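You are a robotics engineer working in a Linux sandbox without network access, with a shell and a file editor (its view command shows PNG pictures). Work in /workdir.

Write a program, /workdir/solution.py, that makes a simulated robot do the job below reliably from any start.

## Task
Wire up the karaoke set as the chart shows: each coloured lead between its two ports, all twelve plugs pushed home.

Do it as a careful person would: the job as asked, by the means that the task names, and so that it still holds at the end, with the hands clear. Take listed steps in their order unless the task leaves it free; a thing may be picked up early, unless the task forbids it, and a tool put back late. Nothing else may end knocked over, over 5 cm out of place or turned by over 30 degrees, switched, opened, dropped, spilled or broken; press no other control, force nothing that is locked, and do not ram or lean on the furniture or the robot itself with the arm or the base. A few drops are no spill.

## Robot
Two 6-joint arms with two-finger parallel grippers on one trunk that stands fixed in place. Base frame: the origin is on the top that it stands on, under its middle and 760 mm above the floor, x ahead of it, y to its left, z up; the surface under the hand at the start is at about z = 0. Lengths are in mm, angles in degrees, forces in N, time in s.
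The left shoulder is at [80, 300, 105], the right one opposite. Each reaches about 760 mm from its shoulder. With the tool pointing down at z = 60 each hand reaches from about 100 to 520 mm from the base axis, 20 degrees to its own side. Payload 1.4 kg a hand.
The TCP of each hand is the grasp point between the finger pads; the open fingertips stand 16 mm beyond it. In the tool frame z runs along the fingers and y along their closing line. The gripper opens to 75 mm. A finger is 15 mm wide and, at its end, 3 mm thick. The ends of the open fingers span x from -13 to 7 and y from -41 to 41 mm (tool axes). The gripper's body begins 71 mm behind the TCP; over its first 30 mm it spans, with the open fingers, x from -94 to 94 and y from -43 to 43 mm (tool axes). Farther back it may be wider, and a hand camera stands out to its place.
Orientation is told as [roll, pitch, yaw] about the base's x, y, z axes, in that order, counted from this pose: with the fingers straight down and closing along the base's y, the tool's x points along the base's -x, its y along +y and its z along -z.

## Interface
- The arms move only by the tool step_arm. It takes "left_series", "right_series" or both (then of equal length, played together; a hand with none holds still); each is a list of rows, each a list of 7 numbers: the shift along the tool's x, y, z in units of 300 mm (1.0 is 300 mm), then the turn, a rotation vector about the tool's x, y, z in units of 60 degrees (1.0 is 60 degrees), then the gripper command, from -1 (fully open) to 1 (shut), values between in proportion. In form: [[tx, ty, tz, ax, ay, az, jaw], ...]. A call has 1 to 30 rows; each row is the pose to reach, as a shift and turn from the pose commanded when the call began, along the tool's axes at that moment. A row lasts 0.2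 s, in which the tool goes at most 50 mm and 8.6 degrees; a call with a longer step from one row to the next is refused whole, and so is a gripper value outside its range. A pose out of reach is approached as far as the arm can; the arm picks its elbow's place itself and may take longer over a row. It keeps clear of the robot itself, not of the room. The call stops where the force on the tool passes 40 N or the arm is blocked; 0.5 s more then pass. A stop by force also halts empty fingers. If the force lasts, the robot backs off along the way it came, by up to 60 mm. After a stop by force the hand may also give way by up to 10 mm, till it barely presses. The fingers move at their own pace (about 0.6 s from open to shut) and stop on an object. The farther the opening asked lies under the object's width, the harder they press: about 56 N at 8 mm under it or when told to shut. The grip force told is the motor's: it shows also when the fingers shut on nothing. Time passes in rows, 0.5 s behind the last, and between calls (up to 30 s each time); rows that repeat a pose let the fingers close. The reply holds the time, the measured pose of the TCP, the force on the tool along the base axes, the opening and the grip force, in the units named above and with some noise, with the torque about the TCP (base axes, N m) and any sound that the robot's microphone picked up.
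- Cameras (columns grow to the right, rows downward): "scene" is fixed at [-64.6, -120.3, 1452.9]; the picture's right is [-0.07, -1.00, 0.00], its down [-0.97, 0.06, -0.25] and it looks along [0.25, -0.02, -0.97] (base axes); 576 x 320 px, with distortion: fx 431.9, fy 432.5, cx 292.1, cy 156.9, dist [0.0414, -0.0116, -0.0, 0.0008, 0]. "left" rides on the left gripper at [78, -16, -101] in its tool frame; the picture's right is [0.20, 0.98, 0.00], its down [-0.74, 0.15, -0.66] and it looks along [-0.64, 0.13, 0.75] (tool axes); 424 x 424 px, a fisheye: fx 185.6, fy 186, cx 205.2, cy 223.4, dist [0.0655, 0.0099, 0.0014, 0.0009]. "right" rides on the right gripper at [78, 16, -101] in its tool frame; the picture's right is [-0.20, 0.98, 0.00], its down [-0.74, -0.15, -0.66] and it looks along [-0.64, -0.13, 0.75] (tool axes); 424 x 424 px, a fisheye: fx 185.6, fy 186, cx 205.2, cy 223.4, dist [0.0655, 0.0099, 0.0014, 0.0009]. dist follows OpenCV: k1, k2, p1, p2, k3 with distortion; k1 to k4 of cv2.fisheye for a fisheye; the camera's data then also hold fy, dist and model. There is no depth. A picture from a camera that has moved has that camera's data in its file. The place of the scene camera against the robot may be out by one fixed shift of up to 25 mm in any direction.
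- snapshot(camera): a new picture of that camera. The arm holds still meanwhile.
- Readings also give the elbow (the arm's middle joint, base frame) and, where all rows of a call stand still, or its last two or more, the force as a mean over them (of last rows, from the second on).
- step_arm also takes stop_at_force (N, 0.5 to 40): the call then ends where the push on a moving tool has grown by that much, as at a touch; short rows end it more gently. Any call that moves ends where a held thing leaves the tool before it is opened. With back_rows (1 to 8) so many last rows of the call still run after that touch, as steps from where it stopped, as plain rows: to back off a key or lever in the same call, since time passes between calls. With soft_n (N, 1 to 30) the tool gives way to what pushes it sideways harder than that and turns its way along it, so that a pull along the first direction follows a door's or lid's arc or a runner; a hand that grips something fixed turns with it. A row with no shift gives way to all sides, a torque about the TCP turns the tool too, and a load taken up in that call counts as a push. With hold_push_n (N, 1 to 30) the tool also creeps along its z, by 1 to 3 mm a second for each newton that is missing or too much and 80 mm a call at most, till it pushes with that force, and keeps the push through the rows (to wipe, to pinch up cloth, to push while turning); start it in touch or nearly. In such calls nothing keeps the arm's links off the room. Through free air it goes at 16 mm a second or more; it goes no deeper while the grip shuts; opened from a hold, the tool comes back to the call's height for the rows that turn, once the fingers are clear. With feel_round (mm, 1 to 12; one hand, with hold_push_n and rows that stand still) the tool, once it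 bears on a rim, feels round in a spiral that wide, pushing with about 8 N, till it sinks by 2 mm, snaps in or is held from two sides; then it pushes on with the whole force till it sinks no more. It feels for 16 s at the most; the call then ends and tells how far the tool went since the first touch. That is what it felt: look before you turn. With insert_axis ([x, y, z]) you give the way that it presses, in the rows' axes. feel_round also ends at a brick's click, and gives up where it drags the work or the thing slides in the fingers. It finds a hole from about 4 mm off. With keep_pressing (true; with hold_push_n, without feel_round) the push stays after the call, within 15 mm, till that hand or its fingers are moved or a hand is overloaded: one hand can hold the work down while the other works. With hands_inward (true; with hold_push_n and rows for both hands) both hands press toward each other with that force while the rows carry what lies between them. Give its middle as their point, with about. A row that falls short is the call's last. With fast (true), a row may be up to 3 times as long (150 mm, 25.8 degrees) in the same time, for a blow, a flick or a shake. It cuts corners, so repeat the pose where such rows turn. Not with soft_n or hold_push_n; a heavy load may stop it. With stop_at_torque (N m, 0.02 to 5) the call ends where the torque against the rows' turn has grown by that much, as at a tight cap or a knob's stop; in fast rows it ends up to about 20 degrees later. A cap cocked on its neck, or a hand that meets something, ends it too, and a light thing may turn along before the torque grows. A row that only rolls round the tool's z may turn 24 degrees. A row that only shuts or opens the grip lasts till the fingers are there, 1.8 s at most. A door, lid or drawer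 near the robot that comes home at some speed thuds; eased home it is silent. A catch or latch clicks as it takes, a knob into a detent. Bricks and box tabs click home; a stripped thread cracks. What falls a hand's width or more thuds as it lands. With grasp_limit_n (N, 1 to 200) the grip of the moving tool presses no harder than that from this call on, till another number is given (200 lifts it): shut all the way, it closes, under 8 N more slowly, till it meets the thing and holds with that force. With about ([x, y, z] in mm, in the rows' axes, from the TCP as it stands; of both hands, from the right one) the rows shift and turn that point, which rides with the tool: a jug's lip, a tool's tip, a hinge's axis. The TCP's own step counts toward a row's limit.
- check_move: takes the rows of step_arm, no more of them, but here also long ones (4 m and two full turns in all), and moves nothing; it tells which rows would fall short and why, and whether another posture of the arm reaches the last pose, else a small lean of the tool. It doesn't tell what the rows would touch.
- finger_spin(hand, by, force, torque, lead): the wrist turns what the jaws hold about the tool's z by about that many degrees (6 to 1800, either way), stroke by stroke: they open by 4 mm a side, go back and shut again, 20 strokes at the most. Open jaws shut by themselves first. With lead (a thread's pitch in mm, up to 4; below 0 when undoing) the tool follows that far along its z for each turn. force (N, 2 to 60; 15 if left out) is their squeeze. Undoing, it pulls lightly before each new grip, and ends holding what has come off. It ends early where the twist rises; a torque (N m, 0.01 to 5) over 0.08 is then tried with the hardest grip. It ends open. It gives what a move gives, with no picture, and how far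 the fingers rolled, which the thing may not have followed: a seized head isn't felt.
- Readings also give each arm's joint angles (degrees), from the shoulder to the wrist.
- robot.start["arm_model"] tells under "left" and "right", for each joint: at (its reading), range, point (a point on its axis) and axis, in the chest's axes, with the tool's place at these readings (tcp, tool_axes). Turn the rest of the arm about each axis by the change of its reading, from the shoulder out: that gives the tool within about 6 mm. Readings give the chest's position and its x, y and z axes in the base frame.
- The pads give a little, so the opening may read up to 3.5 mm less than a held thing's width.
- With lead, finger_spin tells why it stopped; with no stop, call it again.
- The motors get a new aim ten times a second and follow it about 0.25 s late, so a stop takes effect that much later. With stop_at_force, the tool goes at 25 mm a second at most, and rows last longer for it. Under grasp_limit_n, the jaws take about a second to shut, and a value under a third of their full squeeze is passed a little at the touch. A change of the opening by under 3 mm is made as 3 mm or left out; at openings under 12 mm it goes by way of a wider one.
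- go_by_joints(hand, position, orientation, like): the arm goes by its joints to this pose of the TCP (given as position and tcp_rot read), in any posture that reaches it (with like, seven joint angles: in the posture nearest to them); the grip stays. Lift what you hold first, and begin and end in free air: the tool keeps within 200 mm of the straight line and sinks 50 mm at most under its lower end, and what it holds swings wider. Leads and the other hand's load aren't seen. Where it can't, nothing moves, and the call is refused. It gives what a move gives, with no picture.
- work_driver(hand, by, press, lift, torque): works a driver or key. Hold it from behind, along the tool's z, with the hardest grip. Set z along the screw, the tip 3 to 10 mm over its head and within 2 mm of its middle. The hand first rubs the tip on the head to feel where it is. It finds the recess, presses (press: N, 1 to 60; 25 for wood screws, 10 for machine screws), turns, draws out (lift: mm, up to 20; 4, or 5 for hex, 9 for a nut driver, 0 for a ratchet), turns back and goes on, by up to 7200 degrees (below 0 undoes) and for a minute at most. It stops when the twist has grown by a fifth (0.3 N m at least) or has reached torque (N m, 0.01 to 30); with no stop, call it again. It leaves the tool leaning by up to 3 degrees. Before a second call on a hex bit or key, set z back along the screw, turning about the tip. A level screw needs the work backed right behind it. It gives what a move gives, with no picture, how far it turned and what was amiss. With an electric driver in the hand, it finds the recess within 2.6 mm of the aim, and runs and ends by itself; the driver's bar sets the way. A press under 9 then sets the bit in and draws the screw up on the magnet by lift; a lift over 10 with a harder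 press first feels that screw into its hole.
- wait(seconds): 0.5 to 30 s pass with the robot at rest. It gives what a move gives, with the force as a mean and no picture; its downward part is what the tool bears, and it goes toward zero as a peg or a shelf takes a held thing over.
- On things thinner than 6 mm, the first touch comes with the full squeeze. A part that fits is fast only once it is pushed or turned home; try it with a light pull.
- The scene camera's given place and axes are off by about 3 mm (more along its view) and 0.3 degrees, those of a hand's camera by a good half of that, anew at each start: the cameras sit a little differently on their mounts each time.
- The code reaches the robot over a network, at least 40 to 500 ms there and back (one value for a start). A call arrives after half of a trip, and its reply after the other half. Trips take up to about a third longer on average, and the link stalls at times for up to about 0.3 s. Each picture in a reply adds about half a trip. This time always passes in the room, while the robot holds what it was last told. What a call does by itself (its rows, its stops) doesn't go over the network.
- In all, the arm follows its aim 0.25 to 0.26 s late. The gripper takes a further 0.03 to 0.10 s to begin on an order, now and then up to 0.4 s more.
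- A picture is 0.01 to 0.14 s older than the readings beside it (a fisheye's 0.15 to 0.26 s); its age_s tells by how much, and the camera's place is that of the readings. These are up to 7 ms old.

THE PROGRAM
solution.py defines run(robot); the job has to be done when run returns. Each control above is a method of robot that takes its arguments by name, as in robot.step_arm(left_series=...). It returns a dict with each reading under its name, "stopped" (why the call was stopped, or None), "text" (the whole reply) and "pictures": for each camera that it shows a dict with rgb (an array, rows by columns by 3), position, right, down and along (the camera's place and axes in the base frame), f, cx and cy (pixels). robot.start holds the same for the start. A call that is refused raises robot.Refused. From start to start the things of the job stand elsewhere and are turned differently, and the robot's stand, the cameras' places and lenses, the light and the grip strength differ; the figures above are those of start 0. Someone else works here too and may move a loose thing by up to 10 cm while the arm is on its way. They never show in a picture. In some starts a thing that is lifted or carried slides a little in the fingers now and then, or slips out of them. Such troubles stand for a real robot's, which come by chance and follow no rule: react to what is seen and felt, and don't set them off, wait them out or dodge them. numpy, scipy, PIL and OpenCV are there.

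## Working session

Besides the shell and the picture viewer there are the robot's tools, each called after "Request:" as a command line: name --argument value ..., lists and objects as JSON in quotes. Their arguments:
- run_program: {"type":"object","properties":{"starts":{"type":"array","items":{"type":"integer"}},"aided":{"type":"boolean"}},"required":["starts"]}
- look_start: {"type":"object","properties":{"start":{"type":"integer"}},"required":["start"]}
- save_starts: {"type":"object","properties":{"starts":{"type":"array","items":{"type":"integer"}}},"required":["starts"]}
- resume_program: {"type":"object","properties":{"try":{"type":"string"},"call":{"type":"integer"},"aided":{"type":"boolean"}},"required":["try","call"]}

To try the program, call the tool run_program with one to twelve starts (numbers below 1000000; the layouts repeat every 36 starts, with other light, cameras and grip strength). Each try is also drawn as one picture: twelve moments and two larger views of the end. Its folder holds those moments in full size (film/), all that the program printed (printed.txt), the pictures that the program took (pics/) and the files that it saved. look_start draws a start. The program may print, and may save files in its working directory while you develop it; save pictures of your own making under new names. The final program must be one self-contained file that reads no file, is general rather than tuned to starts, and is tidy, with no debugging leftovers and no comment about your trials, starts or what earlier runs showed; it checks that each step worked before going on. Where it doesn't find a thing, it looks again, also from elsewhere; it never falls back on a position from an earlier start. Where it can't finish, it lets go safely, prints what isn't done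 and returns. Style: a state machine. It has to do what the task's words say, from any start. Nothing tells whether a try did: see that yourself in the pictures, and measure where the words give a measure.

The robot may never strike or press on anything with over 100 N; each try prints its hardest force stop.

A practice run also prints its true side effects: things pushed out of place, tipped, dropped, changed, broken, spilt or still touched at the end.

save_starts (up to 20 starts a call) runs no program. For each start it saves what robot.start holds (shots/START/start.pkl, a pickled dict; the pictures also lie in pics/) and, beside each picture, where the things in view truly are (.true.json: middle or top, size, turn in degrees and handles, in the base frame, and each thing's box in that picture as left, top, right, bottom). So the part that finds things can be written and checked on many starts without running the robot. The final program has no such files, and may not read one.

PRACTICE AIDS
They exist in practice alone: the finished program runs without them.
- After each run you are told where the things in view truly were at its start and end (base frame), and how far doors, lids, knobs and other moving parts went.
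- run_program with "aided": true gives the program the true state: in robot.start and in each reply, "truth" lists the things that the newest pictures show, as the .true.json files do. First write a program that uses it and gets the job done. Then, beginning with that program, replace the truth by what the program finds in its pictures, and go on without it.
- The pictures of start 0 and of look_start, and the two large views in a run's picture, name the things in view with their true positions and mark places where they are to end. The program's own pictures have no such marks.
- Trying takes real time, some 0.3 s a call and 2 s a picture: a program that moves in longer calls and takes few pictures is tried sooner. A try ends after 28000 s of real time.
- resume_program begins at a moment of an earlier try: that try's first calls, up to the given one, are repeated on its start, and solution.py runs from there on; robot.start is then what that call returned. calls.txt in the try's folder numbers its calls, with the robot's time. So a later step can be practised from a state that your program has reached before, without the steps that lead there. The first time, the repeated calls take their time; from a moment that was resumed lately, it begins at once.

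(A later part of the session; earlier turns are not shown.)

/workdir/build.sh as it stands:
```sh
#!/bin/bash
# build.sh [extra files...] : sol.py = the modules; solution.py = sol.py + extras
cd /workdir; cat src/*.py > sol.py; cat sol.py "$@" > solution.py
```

```bash
cd /workdir && ls && ./build.sh dev.py && python chk.py; wc -l src/*.py; for d in runs/04[78]*; do echo $d; grep -m1 -A1 "MUSIC(" $d/trace.txt | cut -c1-300; done
```

```text
ba18.pkl
boxes.pkl
build.sh
cam.py
chk.py
col.py
data.py
dev.py
devlog.py
dv.py
e1.py
e2.py
e3.py
e4.py
e5.py
e6.py
e7.py
e8.py
ed.py
fitfont.py
h3.py
kin.py
m18.py
mk.sh
mm.py
mont.py
o1.txt
o2.txt
obs_005_start18.pkl
obs_005_start25.pkl
obs_005_start9.pkl
old
open_left.npy
open_right.npy
ortho.py
ov.py
p1.pkl
p2.pkl
pics
pitch.pkl
pu.sh
q.py
runs
rv.py
sharp.py
shots
sol.py
solution.py
src
st.py
st032.pkl
start0
t1.py
t10.py
t11.py
t12.py
t13.py
t14.py
t15.py
t16.py
t17.py
t18.py
t19.py
t2.py
t20.py
t21.py
t22.py
t23.py
t24.py
t25.py
t26.py
t27.py
t28.py
t29.py
t3.py
t30.py
t31.py
t32.py
t33.py
t34.py
t35.py
t36.py
t37.py
t38.py
t39.py
t4.py
t40.py
t41.py
t42.py
t43.py
t5.py
t50.py
t51.py
t52.py
t53.py
t54.py
t55.py
t56.py
t6.py
t7.py
t8.py
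t9.py
tex.pkl
tex.py
tm.py
ts.sh
tt.sh
up.py
v
vis0.py
x1.py
x2.py
x3.py
xarm.py
xd2.py
xdo.py
xh.py
xlib.py
undefined set()
unused set()
attrs set()
unused defs {'__str__'}
   10 src/00_head.py
   68 src/10_geometry.py
   92 src/20_view.py
  342 src/30_faces.py
  276 src/40_plugs.py
  215 src/50_arm.py
  134 src/60_room.py
  686 src/70_job.py
 1823 total
runs/047_start11
  34 LEFT(441,183,-1.1) MICS(428,25,-0.6) MIXER(361,-202,0.1) MUSIC(508,-388,-8.9) RIGHT(457,-586,-2.3) 
     bl(347,270,3) ye(285,223,9) gr(270,150,-8) gr(283,-100,6) ye(295,-135,5) bl(289,-168,-6) or(225,-223,-1) re(278,-272,-1) pu(261,-324,4) pu(271,-594,2) re(269,-627,-1) or(209,-663,-3)
runs/047_start12
  34 LEFT(438,233,-1.2) MICS(360,85,-2.0) MIXER(359,-151,0.1) MUSIC(438,-376,-0.2) RIGHT(460,-535,-4.8) 
     bl(235,327,1) ye(262,281,0) gr(280,243,1) gr(287,-28,0) ye(268,-75,0) bl(228,-114,-2) or(225,-193,-2) re(234,-238,0) pu(254,-268,6) pu(282,-538,6) re(236,-591,0) or(223,-633,-1)
runs/047_start13
  34 LEFT(439,236,0.1) MICS(415,83,1.9) MIXER(358,-149,0.0) MUSIC(437,-375,-0.1) RIGHT(478,-524,-15.5) 
     bl(242,326,-3) ye(281,284,-0) gr(308,247,-3) gr(292,-25,-4) ye(265,-72,-3) bl(233,-115,-2) or(291,-194,-4) re(280,-220,-2) pu(283,-253,-6) pu(285,-499,13) re(279,-579,-2) or(267,-632,-3)
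runs/047_start14
  34 LEFT(439,233,-0.9) MICS(438,73,-0.9) MIXER(348,-145,-1.0) MUSIC(493,-322,0.6) RIGHT(431,-537,-1.6) 
     bl(270,331,-1) ye(296,286,0) gr(323,238,-9) gr(265,-28,-14) ye(272,-71,-4) bl(241,-112,-4) or(264,-177,-2) re(260,-232,2) pu(244,-267,-2) pu(237,-535,2) re(245,-585,4) or(257,-617,-4)
runs/047_start19
  39 LEFT(435,534,3.1) MICS(361,381,-4.4) MIXER(358,149,0.7) MUSIC(534,45,-12.1) RIGHT(456,-239,-5.0) 
     bl(321,619,-3) ye(277,572,-6) gr(318,539,-13) gr(262,274,-12) ye(279,223,-5) bl(284,180,-7) or(223,123,-0) re(279,71,2) pu(267,16,1) pu(274,-255,-1) re(284,-286,-3) or(219,-322,-2)
runs/047_start2
  34 LEFT(435,233,-0.5) MICS(403,77,3.4) MIXER(357,-152,0.3) MUSIC(438,-376,0.3) RIGHT(469,-531,-2.4) 
     bl(290,323,-3) ye(270,279,-5) gr(276,237,-10) gr(262,-23,2) ye(284,-73,-1) bl(283,-123,-4) or(269,-194,-2) re(262,-226,0) pu(260,-256,-2) pu(240,-526,-3) re(264,-578,0) or(270,-632,0)
runs/047_start4
  34 LEFT(443,233,-0.8) MICS(442,72,-0.7) MIXER(361,-152,-0.3) MUSIC(496,-344,-7.2) RIGHT(449,-541,-6.7) 
     bl(290,315,2) ye(299,279,-9) gr(248,236,-6) gr(244,-29,-1) ye(225,-66,-12) bl(292,-123,-1) or(280,-180,-7) re(264,-228,-1) pu(267,-280,1) pu(278,-551,2) re(264,-581,-0) or(231,-616,-6)
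runs/047_start5
  34 LEFT(441,236,-0.8) MICS(428,75,1.9) MIXER(357,-143,1.5) MUSIC(447,-361,-1.7) RIGHT(465,-522,-21.4) 
     bl(253,321,-3) ye(305,284,0) gr(287,247,7) gr(284,-28,0) ye(268,-72,-5) bl(231,-121,-3) or(217,-184,6) re(247,-230,-5) pu(225,-273,6) pu(256,-542,6) re(216,-584,-6) or(268,-623,6)
runs/047_start6
  34 LEFT(436,232,-0.8) MICS(413,72,0.6) MIXER(356,-153,-0.0) MUSIC(444,-381,2.7) RIGHT(446,-535,-1.0) 
     bl(284,332,-2) ye(298,287,-1) gr(270,249,-5) gr(230,-15,-3) ye(275,-71,-4) bl(273,-110,-3) or(262,-193,-1) re(251,-230,-7) pu(282,-271,-1) pu(268,-543,-3) re(241,-569,3) or(267,-634,0)
runs/047_start8
  34 LEFT(438,233,-1.2) MICS(410,73,1.1) MIXER(356,-152,-0.6) MUSIC(506,-334,-2.5) RIGHT(456,-537,-18.3) 
     bl(316,330,-3) ye(226,288,11) gr(350,257,-13) gr(263,1,-20) ye(298,-59,6) bl(278,-110,-1) or(277,-180,-4) re(253,-218,2) pu(276,-255,-1) pu(271,-526,-2) re(276,-571,4) or(252,-620,-4)
runs/047_start9
  34 LEFT(438,233,-0.3) MICS(409,81,1.8) MIXER(361,-152,0.5) MUSIC(512,-303,-2.0) RIGHT(493,-524,-12.6) 
     bl(298,327,-4) ye(318,279,-6) gr(282,233,-6) gr(267,-30,-1) ye(279,-76,-7) bl(254,-115,-6) or(245,-177,-1) re(257,-223,-1) pu(301,-276,-3) pu(276,-546,-6) re(261,-578,-1) or(242,-618,-1)
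runs/048_start15
  34 LEFT(438,234,-0.2) MICS(440,75,0.2) MIXER(361,-151,0.4) MUSIC(453,-374,0.3) RIGHT(445,-531,0.5) 
     bl(277,325,-7) ye(207,279,1) gr(315,276,-5) gr(294,4,-5) ye(237,-76,2) bl(226,-114,-7) or(259,-187,-6) re(228,-242,-3) pu(263,-280,6) pu(278,-551,3) re(277,-586,4) or(216,-624,-8)
runs/048_start21
  34 LEFT(439,234,-0.9) MICS(425,68,4.5) MIXER(358,-151,-0.3) MUSIC(438,-377,-0.6) RIGHT(441,-539,-6.0) 
     bl(263,327,-5) ye(282,281,0) gr(286,247,3) gr(297,-24,3) ye(281,-76,-2) bl(234,-114,-4) or(233,-185,-1) re(259,-222,2) pu(265,-263,4) pu(231,-526,7) re(267,-574,0) or(229,-625,-0)
runs/048_start23
  34 LEFT(436,235,0.4) MICS(431,78,-2.4) MIXER(360,-150,0.6) MUSIC(505,-308,-3.4) RIGHT(443,-534,-0.3) 
     bl(279,336,1) ye(276,283,3) gr(294,237,-10) gr(245,-25,-10) ye(293,-76,2) bl(278,-109,-0) or(255,-176,-8) re(244,-223,-6) pu(246,-261,3) pu(264,-530,5) re(220,-576,-4)
runs/048_start24
  34 LEFT(443,184,-0.1) MICS(343,28,-3.7) MIXER(361,-200,-0.2) MUSIC(493,-381,-3.6) RIGHT(438,-585,-1.4) 
     bl(238,280,-4) ye(264,233,6) gr(304,183,-2) gr(296,-90,-3) ye(283,-123,2) bl(211,-159,-4) or(223,-231,-2) re(264,-276,-6) pu(237,-309,5) pu(251,-580,4) re(229,-631,-12) or(211,-672,-2)
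runs/048_start27
  34 LEFT(442,233,-0.7) MICS(426,86,-7.2) MIXER(360,-151,-0.5) MUSIC(504,-341,10.3) RIGHT(447,-524,-1.1) 
     bl(296,314,-1) ye(322,276,-7) gr(267,229,-6) gr(266,-32,-0) ye(288,-76,-6) bl(273,-125,-3) or(276,-183,-9) re(282,-228,-1) pu(287,-279,-4) pu(278,-534,5) re(281,-581,-2) or(208,-618,-9)
runs/048_start28
  34 LEFT(370,226,1.0) MICS(437,73,0.6) MIXER(358,-145,0.2) MUSIC(446,-376,-1.4) RIGHT(456,-535,-2.5) 
     bl(273,314,2) ye(277,280,-3) gr(246,246,-7) gr(248,-26,-5) ye(259,-77,-2) bl(267,-128,-1) or(268,-189,-1) re(239,-223,2) pu(255,-271,6) pu(276,-539,5) re(256,-574,4) or(260,-628,-4)
runs/048_start31
  34 LEFT(437,234,-0.2) MICS(436,85,-1.2) MIXER(361,-151,0.3) MUSIC(443,-376,0.1) RIGHT(463,-526,-0.9) 
     bl(261,334,-1) ye(280,291,2) gr(268,247,2) gr(282,-25,3) ye(271,-67,-2) bl(255,-107,-1) or(272,-179,-5) re(263,-223,-1) pu(259,-277,6) pu(284,-547,6) re(264,-577,-0) or(240,-618,-4)
runs/048_start32
  34 LEFT(439,235,-0.2) MICS(432,84,-0.7) MIXER(351,-145,-1.4) MUSIC(461,-364,-1.4) RIGHT(446,-528,-6.0) 
     bl(253,314,4) ye(213,273,3) gr(278,238,-1) gr(279,-34,-1) ye(241,-82,5) bl(275,-128,1) or(245,-195,2) re(283,-229,-2) pu(288,-256,-4) pu(273,-526,-3) re(284,-582,-1) or(271,-634,4)
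runs/048_start33
  34 LEFT(440,233,0.0) MICS(414,85,-4.6) MIXER(361,-151,0.1) MUSIC(442,-376,0.0) RIGHT(446,-531,-2.4) 
     bl(267,330,1) ye(277,285,1) gr(261,241,4) gr(288,-30,5) ye(287,-73,1) bl(273,-113,1) or(270,-188,-6) re(271,-227,0) pu(258,-259,4) pu(268,-529,3) re(273,-581,1) or(229,-626,-5)
runs/048_start34
  34 LEFT(437,234,-0.2) MICS(431,76,3.9) MIXER(359,-151,0.3) MUSIC(493,-319,4.0) RIGHT(465,-539,5.8) 
     bl(255,324,-1) ye(274,287,4) gr(279,238,-1) gr(279,-35,-1) ye(285,-73,-0) bl(248,-119,-1) or(298,-192,-2) re(224,-233,15) pu(236,-267,2) pu(224,-529,1) re(281,-584,9) or(280,-632,-5)
runs/048_start35
  34 LEFT(436,186,-0.3) MICS(388,25,-0.2) MIXER(357,-199,0.2) MUSIC(437,-424,-0.3) RIGHT(479,-576,-9.5) 
     bl(258,274,-8) ye(267,233,1) gr(310,189,-6) gr(268,-80,-8) ye(263,-124,-0) bl(204,-165,-7) or(219,-227,0) re(277,-255,3) pu(221,-312,13) pu(257,-580,14) re(263,-613,-1) or(246,-666,2)
```

```bash
cd /workdir && cat src/70_job.py
```

```text
# ---------------------------------------------------------------- the job

# Each lead's port on the mixer, then its other box and its port there.
CHART = {"blue": ("OUT L", "LEFT", "IN"), "yellow": ("MIC 1", "MICS", "A"), "green": ("MIC 2", "MICS", "B"),
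         "purple": ("MUSIC L", "MUSIC", "L"), "red": ("MUSIC R", "MUSIC", "R"), "orange": ("OUT R", "RIGHT", "IN")}
PLUGGING_TILTS = (46, 42, 39)  # how far the hand leans back over the cord
# Ways to fit before a port, the best first: the hand's clearance, its twist to either side and the most that it leans aside.
FITS = [(4, 15, 20), (4, 10, 20), (4, 10, 35), (1, 10, 35), (1, 5, 35), (-3, 5, 35), (-8, 5, 35)]
AMPLE_FIT = (7, 10, 20)
SHIFTING_GRASPS = [(tilt, behind) for behind in (0, 7, 13, -7) for tilt in (20, 0, 10, 33, 46, -15, -30)]
PLUGGING_GRASP = 8.0  # how far behind the middle of its body a plug is held to be plugged in
LEAST_PUSH, FIRST_PUSH, MOST_PUSH = 4.0, 6.0, 10.0  # a box slides under 6 to 15 N
MOST_PLAY, MOST_MISS = 4.5, 9.0  # how far off its port a pin in the hole can seem to be, when set on and when pushed
OPEN = 25.0  # an opening that passes over a plug's body
HOVER, STANDOFF = 45.0, 14.0
TOUCH = 5.0  # how far under the table top the fingertips aim, so as to rest on it
SEARCH = [(0, 0), (0, 0), (0, 1.6), (0, -1.6), (1.4, 0), (-1.4, 0), (0, 3.2), (0, -3.2)]  # aside and up from a port
MOST_SHIFT, MOST_SWING = 40.0, 23.0  # how far a box may be pushed and turned to make room
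MOST_SLIDE = 44.0  # how far from its place it may get while plugs are pushed in
HOME_GAP = 4.0  # the widest gap that a picture may show at a plug that is home
MOST_TURNS, MOST_NUDGES = 10, 12


class Socket:
    """A port and how far its plug has got. The gap is that between panel and plug, None while the port is empty."""

    def __init__(self, colour, box, label):
        self.colour, self.box, self.label = colour, box, label
        self.gap, self.home, self.checked = None, False, False
        self.turns = self.troubles = self.misses = 0
        self.spots = []  # where its plug has been laid on the way

    def __str__(self):
        return f"the {self.colour} plug for {self.box.name} {self.label}"

    @property
    def port(self):
        return self.box.port(self.label)

    @property
    def way(self):
        return heading(self.box.yaw)

    @property
    def left(self):
        return heading(self.box.yaw + 90)

    def plug_at(self, gap):
        return Plug(self.colour, [*(self.port - (gap + BODY_LENGTH / 2) * self.way), 0, self.box.yaw])

    def measure(self, view):
        """Reads the gap off a picture that the box was tracked in. Tells whether the picture settles it."""
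        trials = [self.plug_at(gap) for gap in np.arange(0, self.plug_at(0).pin + 1, 2)]
        plug = max(trials, key=lambda trial: trial.likeness(view))
        if trials[0].sample(view, view.hidden, [-30, -16, 0, 16], [0]).any():
            return False
        if plug.likeness(view) < 0.25:
            self.gap, self.home = None, False
            return True
        ridge = [plug.middle + plug.radius * UP + aside * self.left for aside in (-1.5, 0, 1.5)]
        front, sharpness = plug.colour_end(view, ridge, self.way, np.arange(6, 26, 0.25))
        if sharpness < 0.08:
            return False
        gap = (self.port - plug.middle) @ self.way - front
        self.home &= gap < HOME_GAP
        self.gap = 0.0 if self.home else max(gap, 0.0)
        return True


class Wiring:
    """The state machine. Each state is a method that returns the next one."""

    def __init__(self, robot):
        self.robot, self.arms = robot, [Arm(robot, "left"), Arm(robot, "right")]
        self.views, self.sightings = [], []  # the pictures of the survey, and the boxes in them
        self.boxes, self.first_seen, self.sockets, self.loose = {}, {}, [], []
        self.surveys = self.searches = self.nudges = 0
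        self.arm = self.socket = self.plug = self.held = None  # what is in work
        self.sweep = self.spot = None  # another cord's move that the plug first has to give way to, and where it is to lie
        self.tilt = self.roll = self.swing = self.behind = 0  # how it is held and twisted
        self.farther = 0.0  # how much farther off the panel has felt than it looks
        self.touch = 0.0  # how deep behind the panel the tip seemed to be when it was set on

    def run(self):
        state = self.survey
        while state:
            try:
                state = state()
            except (Trouble, self.robot.Refused) as trouble:
                print(f"While at '{state.__name__}': {trouble}")
                state = {self.recover: self.finish, self.finish: None}.get(state, self.recover)

    # ---- states that look and decide

    def survey(self):
        """Looks along the row with both hands for the boxes."""
        self.surveys += 1

        def look_from(arm, y):
            yaw = (0, 15, -15)[self.surveys % 3 - 1]
            for x, z, tilt in ((290, 200, 44), (280, 140, 18))[:1 if y < 0 else 2]:
                arm.move((np.array([x, y * arm.outward, z]), tool_axes(tilt, yaw)))
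                self.look_for_boxes(arm)

        for arm in self.arms:
            arm.move(self.parking(arm))
            arm.grip(OPEN)
        for arm in self.arms:
            for y in (300, 130, -20):
                look_from(arm, y)
            arm.move(self.parking(arm))
        middles = [box.pose[1] for _, box in self.sightings if box.name == "MIXER"]
        for arm, y in product(self.arms, (450, 600)):
            if not middles or y < np.median(middles) * arm.outward + 500:
                look_from(arm, y)
        return self.peer if self.unseen() and self.sightings else self.take_stock

    def peer(self):
        """Looks into the gaps in the row for a box that stands half hidden behind another."""
        self.boxes = calibrate(self.arms, self.sightings)
        row = sorted(self.boxes.values(), key=lambda box: box.pose[1])
        for aside, (right, left) in product((0, 45, -45), zip(row, row[1:])):
            low, high = right.pose[1] + right.panel.half_width, left.pose[1] - left.panel.half_width
            if self.unseen() and high - low > 120:
                y, z = (low + high) / 2 + aside, PORT_HEIGHT + max(PANELS[name].top for name in self.unseen()) + 55
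                self.use(self.arms[int(y < 0)])
                self.travel(*[(np.array([x, y, z]), tool_axes(44, aside / 3)) for x in (420, 360, LANE)])
                self.look_for_boxes(self.arm)
        self.use(None)
        return self.take_stock

    def take_stock(self):
        """Calibrates the arms by the boxes, and notes the ports and the loose plugs."""
        if self.unseen():
            raise Trouble(f"{' and '.join(self.unseen())} not found")
        self.boxes = calibrate(self.arms, self.sightings)
        self.first_seen = {name: Block.of_box(box) for name, box in self.boxes.items()}
        self.sockets = [Socket(colour, self.boxes[name], label) for colour, (on_mixer, other, on_other) in CHART.items()
                        for name, label in (("MIXER", on_mixer), (other, on_other))]
        for view in self.views:
            view.shift(*view.arm.chain.forward(view.joints)[:2])
            self.note_plugs(view)
        return self.choose

    def choose(self):
        """Picks the next plug. Those for the mixer lie closest together and have to cross, so they come first."""
        self.sweep = self.spot = None
        waiting = [socket for socket in self.sockets if not socket.home and socket.turns < MOST_TURNS]
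        started = [socket for socket in waiting if socket.gap is not None]
        pairs = {socket: plug for socket, plug in self.pairs().items() if socket in waiting}
        if started:
            return self.take_on(started[0], None, self.verify)
        if len(pairs) == len(waiting):
            self.searches = 0
        elif self.searches < (2 if pairs else 5):
            return self.search
        if not pairs:
            unchecked = [socket for socket in self.sockets if socket.home and not socket.checked]
            return self.take_on(unchecked[0], None, self.verify) if unchecked else self.finish
        for socket in pairs:
            if self.nudges < MOST_NUDGES and self.stroke_for(socket.box) and not self.stances_at(socket, FITS[:2]):
                return self.take_on(socket, None, self.make_room)
        blockers = {socket: self.blockers(socket, pairs) for socket in pairs}

        def rank(socket):
            off_centre = abs(socket.port[1] - self.boxes["MIXER"].pose[1])
            outer = socket.box.name != "MIXER"
            return socket.troubles // 2, outer, bool(blockers[socket]), off_centre if outer else -off_centre

        socket = min(pairs, key=rank)
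        if blockers[socket]:
            self.sweep = pairs[socket], socket.plug_at(0), PLUG_SPACING * len(blockers[socket])
            socket = blockers[socket][-1]
        return self.take_on(socket, pairs[socket], self.locate)

    def search(self):
        """Looks over the table in front of the row until every loose plug is known."""
        self.searches += 1
        pairs = self.pairs()
        ports = [socket.port[1] for socket in self.sockets if socket.gap is None and socket not in pairs]
        places = np.linspace(self.boxes["RIGHT"].pose[1] - 120, self.boxes["LEFT"].pose[1] + 120, 7 + self.searches)
        for y in sorted(places, key=lambda y: abs(y - ports[0])):
            if len(self.loose) < sum(socket.gap is None for socket in self.sockets):
                self.use(self.arms[int(y < 0)])
                self.look_down_on(np.array([280 + 55 * (self.searches % 2), y, 0]))
        return self.choose

    def make_room(self):
        """Turns a box that stands half behind its neighbour, by pushing one end of its front, until the hand fits."""
        arm, socket, box = self.arm, self.socket, self.socket.box
        self.nudges += 1
        self.look_at_port()
        stroke = self.stroke_for(box)
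        if not stroke or self.nudges > MOST_NUDGES or self.stances_at(socket, [AMPLE_FIT]):
            return self.choose
        blocker = min(self.others(box), key=lambda other: Block.of_box(other).distance(socket.plug_at(30).middle[None]))
        side = math.copysign(1, (blocker.pose[:3] - box.pose[:3]) @ socket.left)
        axes = tool_axes(52, side * max(side * box.yaw, 5))
        course, fingertips = heading(box.yaw - 20 * side), axes @ [-1, 0, 18]

        def place(beyond):
            return box.place([side * (box.panel.half_width - 14), 8]) + beyond * course

        arm.grip(0)
        self.travel((place(-20) - fingertips + 15 * UP, axes))
        self.track_box(arm.look())
        arm.move((place(-3) - fingertips, axes), exact=True)
        force, correction = 3.0, np.zeros(3)
        for share in (0.2, 0.3, 0.4, 0.5, 0.6, 0.7, 0.8, 0.9, 1, 1):
            goal = place(share * stroke)
            arm.press([(goal + correction - fingertips, axes)], force * socket.way, goal, wiggle=True)
            lack = goal - fingertips - arm.position
            force = np.clip(force + 0.15 * lack @ socket.way, 0, 14)
            correction += 0.5 * (lack - (lack @ socket.way) * socket.way)
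        arm.move((place(-20) - fingertips, axes), (place(-20) - fingertips + 15 * UP, axes))
        box.pose += [*(0.7 * stroke * heading(box.yaw - 45 * side)), 0, 0, side * stroke / 2.7]
        return self.make_room

    def locate(self):
        """Finds the plug anew from above and settles how to hold it: to plug it in, or first to lay it elsewhere."""
        view = self.look_down_on(self.plug.middle)
        expected, self.plug = self.plug, self.pairs().get(self.socket)
        if self.plug is expected and not (expected.track(view, 8) and expected.likeness(view) > 0.4):
            self.loose.remove(expected)
            return self.choose
        if self.plug is None or np.linalg.norm(self.plug.middle - expected.middle) > 60:
            return self.choose
        self.behind = PLUGGING_GRASP
        for self.tilt, self.roll, self.swing in [] if self.sweep else self.fitting_stances():
            if self.can_grasp(self.plug, self.tilt, self.behind):
                return self.pick
        self.spot, self.tilt, self.behind = self.plan_shift(view)
        self.socket.spots.append(self.spot.middle)
        return self.pick

    def verify(self):
        """Looks at a port from above to see how far its plug is in, and at the plugs beside it."""
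        socket = self.socket
        socket.checked = True
        for aside in (0, 35, -35):
            view = self.look_at_port(aside)
            if socket.measure(view):
                break
        for other in self.sockets:
            if other.home and not other.checked and other.box is socket.box and np.linalg.norm(other.port - socket.port) < 70:
                other.checked = other.measure(view)
        if socket.gap is None:
            raise Trouble(f"{socket} is not in its port")
        return self.choose if socket.home or socket.turns >= MOST_TURNS else self.regrip

    # ---- states that handle a plug

    def pick(self):
        arm, plug, tilt = self.arm, self.plug, self.tilt

        def pose(height):
            return raised(grasp_pose(plug, tilt, self.behind), height)

        self.travel(pose(HOVER))
        view = arm.look()
        plug.covariance = plug.covariance + np.diag([0, 0, 1.5, 5, 0]) ** 2
        if not plug.track(view, 8) and plug.likeness(view) < 0.2:
            raise Trouble(f"{self.socket} is no longer where it was")
        if plug.dip > 1 and self.can_grasp(plug, tilt - plug.dip, self.behind):
            tilt -= plug.dip
        arm.move(pose(15), exact=True)
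        plug.track(arm.look(), 4)
        arm.move(pose(-TOUCH), pace=4)
        self.loose.remove(plug)
        self.take_hold(plug)
        arm.move(pose(12))
        return self.lay_down if self.spot else self.carry

    def lay_down(self):
        """Lays the held plug on the table, at the spot chosen for it or else where it came from."""
        spot = self.spot or self.plug
        pose = grasp_pose(spot, self.tilt, self.behind)
        self.travel(raised(pose, HOVER))
        self.arm.move(raised(pose, -TOUCH / 2), pace=7)
        self.let_go()
        self.loose.append(spot)
        return self.choose

    def carry(self):
        """Brings the plug before its port, making sure on the way that the box still stands there."""
        (x, y, _), axes = self.plugging_pose(STANDOFF + 45)
        viewpoints = [(np.array([max(x, LANE - 5), y + aside, 130]), axes) for aside in (0, 50, -50)]
        box = self.socket.box
        if len(box.panel.ports) > 1 and np.linalg.norm(self.socket.port - self.plug.middle) < 200 and abs(self.plug.yaw - box.yaw) < 35:
            viewpoints.insert(0, raised((self.arm.position, self.arm.axes), 30))
        self.find_box(viewpoints)
        self.check_hold()
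        self.travel(raised(self.plugging_pose(STANDOFF), 20))
        self.sight()
< truncated lines 295-381 >
...t
        if socket is None:
            return self.choose if self.sockets else self.survey if self.surveys < 3 else self.finish
        socket.troubles += 1
        if self.held and socket.gap is None and arm.opening > self.held.radius:
            try:
                if np.linalg.norm(self.miss()) > 15 or self.depth() < -STANDOFF / 2 or self.draw_back():
                    return self.lay_down()
            except Trouble as trouble:
                print(f"While laying a plug down: {trouble}")
        self.let_go()
        return self.choose

    def finish(self):
        for socket in self.sockets:
            if not socket.home:
                print(f"Not done: {socket} is {'not plugged in' if socket.gap is None else 'not pushed home'}.")
        if not self.sockets:
            print("Not done: no lead is plugged in.")
        if self.arm:
            self.let_go()
            self.travel(self.parking(self.arm))

    # ---- what is where

    def look_for_boxes(self, arm):
        view = arm.look()
        self.views.append(view)
        self.sightings += [(view, box) for box in find_boxes(view, list(PANELS))]

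    def unseen(self):
        return sorted(set(PANELS) - {box.name for _, box in self.sightings})

    def note_plugs(self, view):
        """Brings the list of loose plugs up to date with a picture."""
        found = find_plugs(view)
        loose = []
        for colour in COLOURS:
            seated = [socket.plug_at(socket.gap).middle - view.eye for socket in self.sockets
                      if socket.colour == colour and socket.gap is not None]
            new = [plug for plug in found if plug.colour == colour and all(
                np.linalg.norm(np.cross(unit(plug.middle - view.eye), sight)) > 15 for sight in seated)]
            old = [plug for plug in self.loose if plug.colour == colour and not self.is_gone(plug, view)
                   and all(np.linalg.norm(plug.middle - other.middle) > 20 for other in new)]
            old.sort(key=lambda plug: -np.linalg.norm(plug.middle - view.eye))
            loose += (new + old)[:2 - len(seated)]
        self.loose = loose

    @staticmethod
    def is_gone(plug, view):
        near = np.linalg.norm(plug.middle - view.eye) < 300
        return near and not plug.sample(view, view.hidden, [-30, 0, 30], [0]).any() and not np.any(
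            plug.sample(view, view.colour, [-8, 0, 8], [-6, 0, 6]) == plug.label)

    def note_box(self, box, view, least_shift=0.0):
        """Looks for a box in a picture, at its old place first, and notes where it stands. Tells whether it shows."""
        seen = fit_box(Box(box.name, box.pose, box.yaw), view, self.others(box))
        if seen is None or (np.linalg.norm(seen.pose[:2] - box.pose[:2]) > 10 and max(seen.share, seen.title_likeness(view)) < 0.75):
            seen = next(iter(find_boxes(view, [box.name])), None)
        if seen is None or np.linalg.norm(seen.pose[:2] - box.pose[:2]) > 130:
            return False
        if np.linalg.norm(seen.pose[:2] - box.pose[:2]) >= least_shift:
            vars(box).update(vars(seen))
        return True

    def track_box(self, view):
        """Follows the box in work from close by. Tells whether it shows."""
        box = self.socket.box
        if box.track(view, 4, self.others(box)):
            return True
        box.covariance = box.covariance + np.diag([3.0, 3, 3, 1, 1, 4]) ** 2
        return any(box.track(view, reach, self.others(box)) for reach in (4, 16))

    def others(self, box):
        return [other for other in self.boxes.values() if other is not box]

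    def pairs(self):
        """The loose plug for each empty socket, matched from left to right."""
        pairs = {}
        for colour in COLOURS:
            plugs = sorted((plug for plug in self.loose if plug.colour == colour), key=lambda plug: plug.middle[1])
            empty = sorted((socket for socket in self.sockets if socket.colour == colour and socket.gap is None),
                           key=lambda socket: socket.port[1])
            if len(plugs) < len(empty):
                empty = [min(empty, key=lambda socket: np.linalg.norm(socket.port - plug.middle)) for plug in plugs]
            pairs.update(zip(empty, plugs))
        return pairs

    def blocks(self, socket):
        """What a hand has to keep clear of while it works for a socket."""
        return [Block.of_box(box) for box in self.boxes.values()] + [
            Block.of_plug(other.plug_at(other.gap)) for other in self.sockets if other.gap is not None and other is not socket]

    # ---- planning

    def take_on(self, socket, plug, state):
        self.socket, self.plug = socket, plug
        socket.turns += 1
        self.use(self.arm_for(socket, plug))
        return state

    def arm_for(self, socket, plug=None):
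        y = (socket.port - 300 * socket.way)[1] + (plug.middle[1] if plug else 0)
        return self.arms[int(y < 0)]

    def strayed(self, box):
        """How far a box has been shifted and turned since it was first seen."""
        first, now = self.first_seen[box.name], Block.of_box(box)
        return np.linalg.norm(now.middle - first.middle), np.linalg.norm(turn_of(now.axes @ first.axes.T))

    def stroke_for(self, box):
        """How far one end of a box may be pushed next, so that it stays near where it stood; 0 if not at all."""
        shift, swing = self.strayed(box)
        stroke = min(24, 1.6 * (MOST_SHIFT - shift), 2.6 * (MOST_SWING - swing))
        return stroke if stroke > 6 else 0

    def stances_at(self, socket, fits=FITS):
        """The tilts at which the hand fits before a port, each with the least roll and the twist, by the first fit that leaves any."""
        arm, plug, blocks = self.arm_for(socket), socket.plug_at(0), self.blocks(socket) + [TABLE]

        @cache
        def room(tilt, roll, opening, gap):
            poses = [rolled(grasp_pose(at, tilt, PLUGGING_GRASP), at, roll) for at in (plug, socket.plug_at(gap))]
            return clearance(hand_shape(arm, opening), poses, blocks)

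        stances = {}
        for margin, swing, most_roll in fits:
            for roll, tilt in product(sorted(range(-most_roll, most_roll + 1, 5), key=abs), PLUGGING_TILTS):
                if tilt not in stances and room(tilt, roll, OPEN, plug.pin + STANDOFF) > margin and all(
                        room(tilt, end, 2 * plug.radius, plug.pin - 5) > margin for end in (roll - swing, roll + swing)):
                    stances[tilt] = tilt, roll, swing
            if stances:
                break
        return list(stances.values())

    def fitting_stances(self):
        stances = self.stances_at(self.socket)
        if not stances:
            raise Trouble(f"the hand has no room to push {self.socket} in")
        return stances

    @staticmethod
    def blockers(socket, pairs):
        """The sockets whose plugs have to give way before a cord can be drawn to a port, the nearest first."""
        plug = pairs[socket]
        others = sorted((other for other in pairs if other is not socket and len(other.spots) < 2),
                        key=lambda other: np.linalg.norm(pairs[other].middle - plug.middle))
        row = []
        for other in others:
            if intrusion(pairs[other], plug, socket.plug_at(0), CORD_MARGIN + 0.9 * PLUG_SPACING * len(row)):
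                row.append(other)
        return row

    def can_grasp(self, plug, tilt, behind):
        pose = grasp_pose(plug, tilt, behind)
        poses = [raised(pose, height) for height in (HOVER, HOVER / 2, 0)]
        return clearance(hand_shape(self.arm, OPEN), poses, self.blocks(self.socket)) > 4 and self.arm.can_take(*poses)

    def plan_shift(self, view):
        """A bare spot for the plug, clear of the other cords' way, from which it can be plugged in, and a grasp to move it by."""
        plug, socket, blocks = self.plug, self.socket, self.blocks(self.socket)
        others = {other: loose for other, loose in self.pairs().items() if other is not socket}
        mate = next(other for other in self.sockets if other.colour == socket.colour and other is not socket)
        far_end = others[mate].middle if mate in others else mate.port
        leash = max(np.linalg.norm(far_end - end) for end in (plug.middle, socket.port)) + 30

        def cost(spot):
            in_the_way = intrusion(spot, *self.sweep) if self.sweep else 0
            crossed = sum(intrusion(loose, plug, spot) > 0 or (loose.middle[1] < plug.middle[1]) != (loose.middle[1] < spot.middle[1])
                          for loose in others.values())
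            tried = sum(np.linalg.norm(spot.middle - before) < 40 for before in socket.spots)
            return (np.linalg.norm(spot.middle - plug.middle) + 1.1 * np.linalg.norm(spot.middle - socket.port)
                    + 6 * in_the_way + 400 * crossed + 120 * tried + 2500 * clutter(view, spot, (-40, 40), 24))

        spots = [Plug(plug.colour, [x, plug.middle[1] + dy, plug.radius, 0, 0])
                 for x, dy in product(range(250, 391, 15), range(-180, 181, 12))]
        spots = [spot for spot in spots if np.linalg.norm(spot.middle - far_end) < leash
                 and min(block.distance(np.array([spot.middle, spot.tip])) for block in blocks) > 22]
        grasps = list(islice((grasp for grasp in SHIFTING_GRASPS if self.can_grasp(plug, *grasp)), 3))
        for spot in sorted(spots, key=cost)[:120] if grasps else []:
            sprung = (Plug(plug.colour, [*spot.middle, 0, yaw]) for yaw in (0, 25, -25))
            if all(self.can_grasp(lying, PLUGGING_TILTS[0], PLUGGING_GRASP + 8) for lying in sprung):
                for grasp in grasps:
                    if self.can_grasp(spot, *grasp):
                        return spot, *grasp
        raise Trouble(f"no way to lay {socket} elsewhere")

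    def plugging_pose(self, gap, offset=0.0):
        """The tool's pose that holds the pin's tip so far before the port."""
        way = self.socket.way
        return self.held.tool_pose(self.socket.port + offset + (self.farther - gap) * way, way, self.roll)

    @staticmethod
    def parking(arm):
        return np.array([290, 300 * arm.outward, 200]), tool_axes(44, 0)

    # ---- moving and sensing

    def use(self, arm):
        if self.arm not in (None, arm):
            self.travel(self.parking(self.arm))
        self.arm = arm

    def travel(self, *goals, exact=False):
        """Takes the working hand to the first of some poses that it can reach, clear of the boxes and the trunk."""
        arm, blocks = self.arm, self.blocks(self.socket)
        shape = hand_shape(arm, arm.opening, self.held)
        for allowed, goal in product((0, -4), goals):
            for way in routes((arm.position, arm.axes), goal):
                if route_margin(shape, way, blocks) >= allowed and arm.can_follow(*way[1:]):
                    return arm.move(*way[1:], exact=exact)
        raise Trouble(f"no clear way for the {arm.side} hand to {np.round(goals[0][0])}")

    def look_down_on(self, place):
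        self.travel(*[(np.array([np.clip(place[0] - 5, 270, 330), place[1], z]), tool_axes(tilt, 0))
                      for z, tilt in ((135, 10), (120, 22), (115, 34))])
        view = self.arm.look()
        for box in self.boxes.values():
            if box.is_in_plain_view(view):
                self.note_box(box, view, least_shift=10)
        self.note_plugs(view)
        return view

    def look_at_port(self, aside=0):
        socket = self.socket
        self.arm.grip(OPEN)
        x, y, _ = socket.port - 60 * socket.way + aside * socket.left
        return self.find_box([(np.array([max(x - back, 285), y + further, 115]), tool_axes(tilt, socket.box.yaw))
                              for back, further, tilt in ((0, 0, 25), (0, 60, 25), (0, -60, 25), (60, 0, 36))])

    def find_box(self, viewpoints):
        """Looks from one pose after another until the box in work shows. Returns that picture."""
        for tried in range(len(viewpoints)):
            self.travel(*viewpoints[tried:])
            view = self.arm.look()
            if self.note_box(self.socket.box, view):
                return view
        raise Trouble(f"{self.socket.box.name} is not in sight")

    def take_hold(self, plug):
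        self.arm.grip(0)
        self.held, self.farther = HeldPlug(plug, self.arm.position, self.arm.axes, self.arm.grip_middle), 0.0
        for socket in self.sockets:
            socket.checked = False
        self.check_hold()

    def twist(self, tip, force):
        """Turns the held plug to and fro about its axis, its tip at a place and under a push."""
        way, sides = self.socket.way, [0, *[1, -1] * (45 // self.swing), 0]
        self.arm.press([self.held.tool_pose(tip, way, self.roll + self.swing * side) for side in sides], force * way, tip)

    def draw_back(self):
        """Draws the pin gently away from the panel. Tells whether it came; if not, it sits in its hole."""
        socket = self.socket
        line = self.tip() - self.depth() * socket.way
        for _ in range(2):
            self.twist(line - STANDOFF * socket.way, 0)
            self.track_box(self.arm.look())
            if self.depth() < -STANDOFF / 2:
                socket.gap = None
                return True
        socket.gap = np.clip(self.held.pin - self.depth(), 0, self.held.pin)
        return False

    def let_go(self):
        arm = self.arm
        if self.held:
            arm.move((arm.position, arm.axes))
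        arm.grip(OPEN)
        self.held = None
        if arm.position[2] < 60:
            arm.move(raised((arm.position, arm.axes), 62 - arm.position[2]))

    def check_hold(self):
        if abs(self.arm.opening - (2 * self.held.radius - 1.3)) > 1.8:
            raise Trouble(f"the fingers do not hold {self.socket} by its body")

    def tip(self):
        return self.held.in_room(self.held.tip, self.arm.position, self.arm.axes)

    def depth(self):
        """How far behind the panel the pin's tip is."""
        return (self.tip() - self.socket.port) @ self.socket.way - self.farther

    def miss(self):
        """The way along the panel from the pin's tip to the port."""
        to_port, way = self.socket.port - self.tip(), self.socket.way
        return to_port - (to_port @ way) * way

    def sight(self):
        """Takes a picture of the port and the held plug, and corrects the places of both.

        Other cords may cover the plug. Its last known place will do if it was seen lately or has been picked up anew."""
        self.check_hold()
        for reach in (4, 6):
            view = self.arm.look()
            box_shows = self.track_box(view)
            if self.held.track(view, reach) and box_shows:
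                self.arm.grip_middle = self.held.pose[1]
                return
        if not box_shows or not (self.held.sightings or self.socket.troubles):
            raise Trouble(f"{self.socket} and its port are not both in sight")


def run(robot):
    Wiring(robot).run()
```

```bash
cd /workdir && sed -n 290,385p src/70_job.py
```

```text
            viewpoints.insert(0, raised((self.arm.position, self.arm.axes), 30))
        self.find_box(viewpoints)
        self.check_hold()
        self.travel(raised(self.plugging_pose(STANDOFF), 20))
        self.sight()
        return self.enter

    def enter(self):
        """Lines the pin up with the port by sight and sets it on with a light push."""
        arm, socket = self.arm, self.socket
        aside, up = SEARCH[socket.misses % len(SEARCH)]
        offset = aside * socket.left + up * UP
        for gap in (8, 5, 5):
            arm.move(self.plugging_pose(gap, offset), exact=True)
            self.sight()
            if gap < 8 and np.linalg.norm(self.miss() + offset) < 1.5:
                break
        arm.move(self.plugging_pose(-2.5, offset), pace=8, exact=True)
        for force in (2, 3.5):
            self.sight()
            if force > 2 and np.linalg.norm(self.miss() + offset) > MOST_PLAY:
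                return self.back_off
            self.touch = max(self.depth(), 1)
            arm.press([self.plugging_pose(-self.touch, offset)], force * socket.way, self.tip(), wiggle=True)
        return self.push

    def regrip(self):
        """Takes hold again of a plug that is only part of the way in."""
        arm, socket = self.arm, self.socket
        socket.turns += 1
        self.tilt, self.roll, self.swing = self.fitting_stances()[0]

        def pose(height):
            plug = socket.plug_at(socket.gap)
            return raised(rolled(grasp_pose(plug, self.tilt, PLUGGING_GRASP), plug, self.roll), height)

        self.travel(pose(32), exact=True)
        for height in (16, 1):
            self.track_box(arm.look())
            arm.move(pose(height), exact=True)
        self.take_hold(socket.plug_at(socket.gap))
        self.sight()
        return self.push

    def push(self):
        """Pushes the plug home while twisting it to and fro, which takes less force than would slide the box."""
        arm, socket, way = self.arm, self.socket, self.socket.way
        regripped, snaps, force = socket.gap is not None, arm.snaps, FIRST_PUSH
        line, depths, stands = self.tip(), [self.depth()], [socket.port @ way]
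        leeway = np.clip(MOST_SLIDE - self.strayed(socket.box)[0], 4, 12)
        while len(depths) < 20 and depths[-1] < self.held.pin + 6:
            self.twist(line + ((self.tip() - line) @ way + 1) * way, force)
            if arm.snaps > snaps:
                self.twist(self.tip() + way, min(force, FIRST_PUSH))
                socket.gap, socket.home = 0.0, True
                break
            self.check_hold()
            self.track_box(arm.look())
            depths.append(self.depth())
            stands.append(socket.port @ way)
            if np.linalg.norm(self.miss()) > MOST_MISS:
                return self.back_off
            if socket.gap is not None or depths[-1] > self.touch + 5:
                socket.gap = max(self.held.pin - depths[-1], 0)
            stuck = len(depths) > 4 and depths[-1] < depths[-4] + 1
            if stands[-1] > stands[0] + leeway or (stuck and force == MOST_PUSH):
                socket.home = stuck and regripped and socket.gap < 1
                break
            if socket.gap is None and len(depths) > 3:
                break
            stalls, slides = depths[-1] < depths[-2] + 1.2, stands[-1] > stands[-2] + 1.5
            force = np.clip(force + stalls - slides, LEAST_PUSH, MOST_PUSH)
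        if socket.gap is None:
            return self.back_off
        self.let_go()
        return self.verify

    def back_off(self):
        """Takes a pin that seems to have missed its hole back for another try, noting where the panel stopped it."""
        self.socket.misses += 1
        if self.socket.misses % 4 == 0:
            raise Trouble(f"{self.socket} did not find its hole")
        stop = self.depth() - 1.5
        if not self.draw_back():
            return self.push
        self.farther, self.held.sightings = np.clip(self.farther + stop, -12, 12), 0
        self.sight()
        return self.enter

    def recover(self):
        """Frees the hand after a step that failed, laying down what it holds."""
        arm, socket = self.arm, self.socket
        if socket is None:
            return self.choose if self.sockets else self.survey if self.surveys < 3 else self.finish
        socket.troubles += 1
        if self.held and socket.gap is None and arm.opening > self.held.radius:
```

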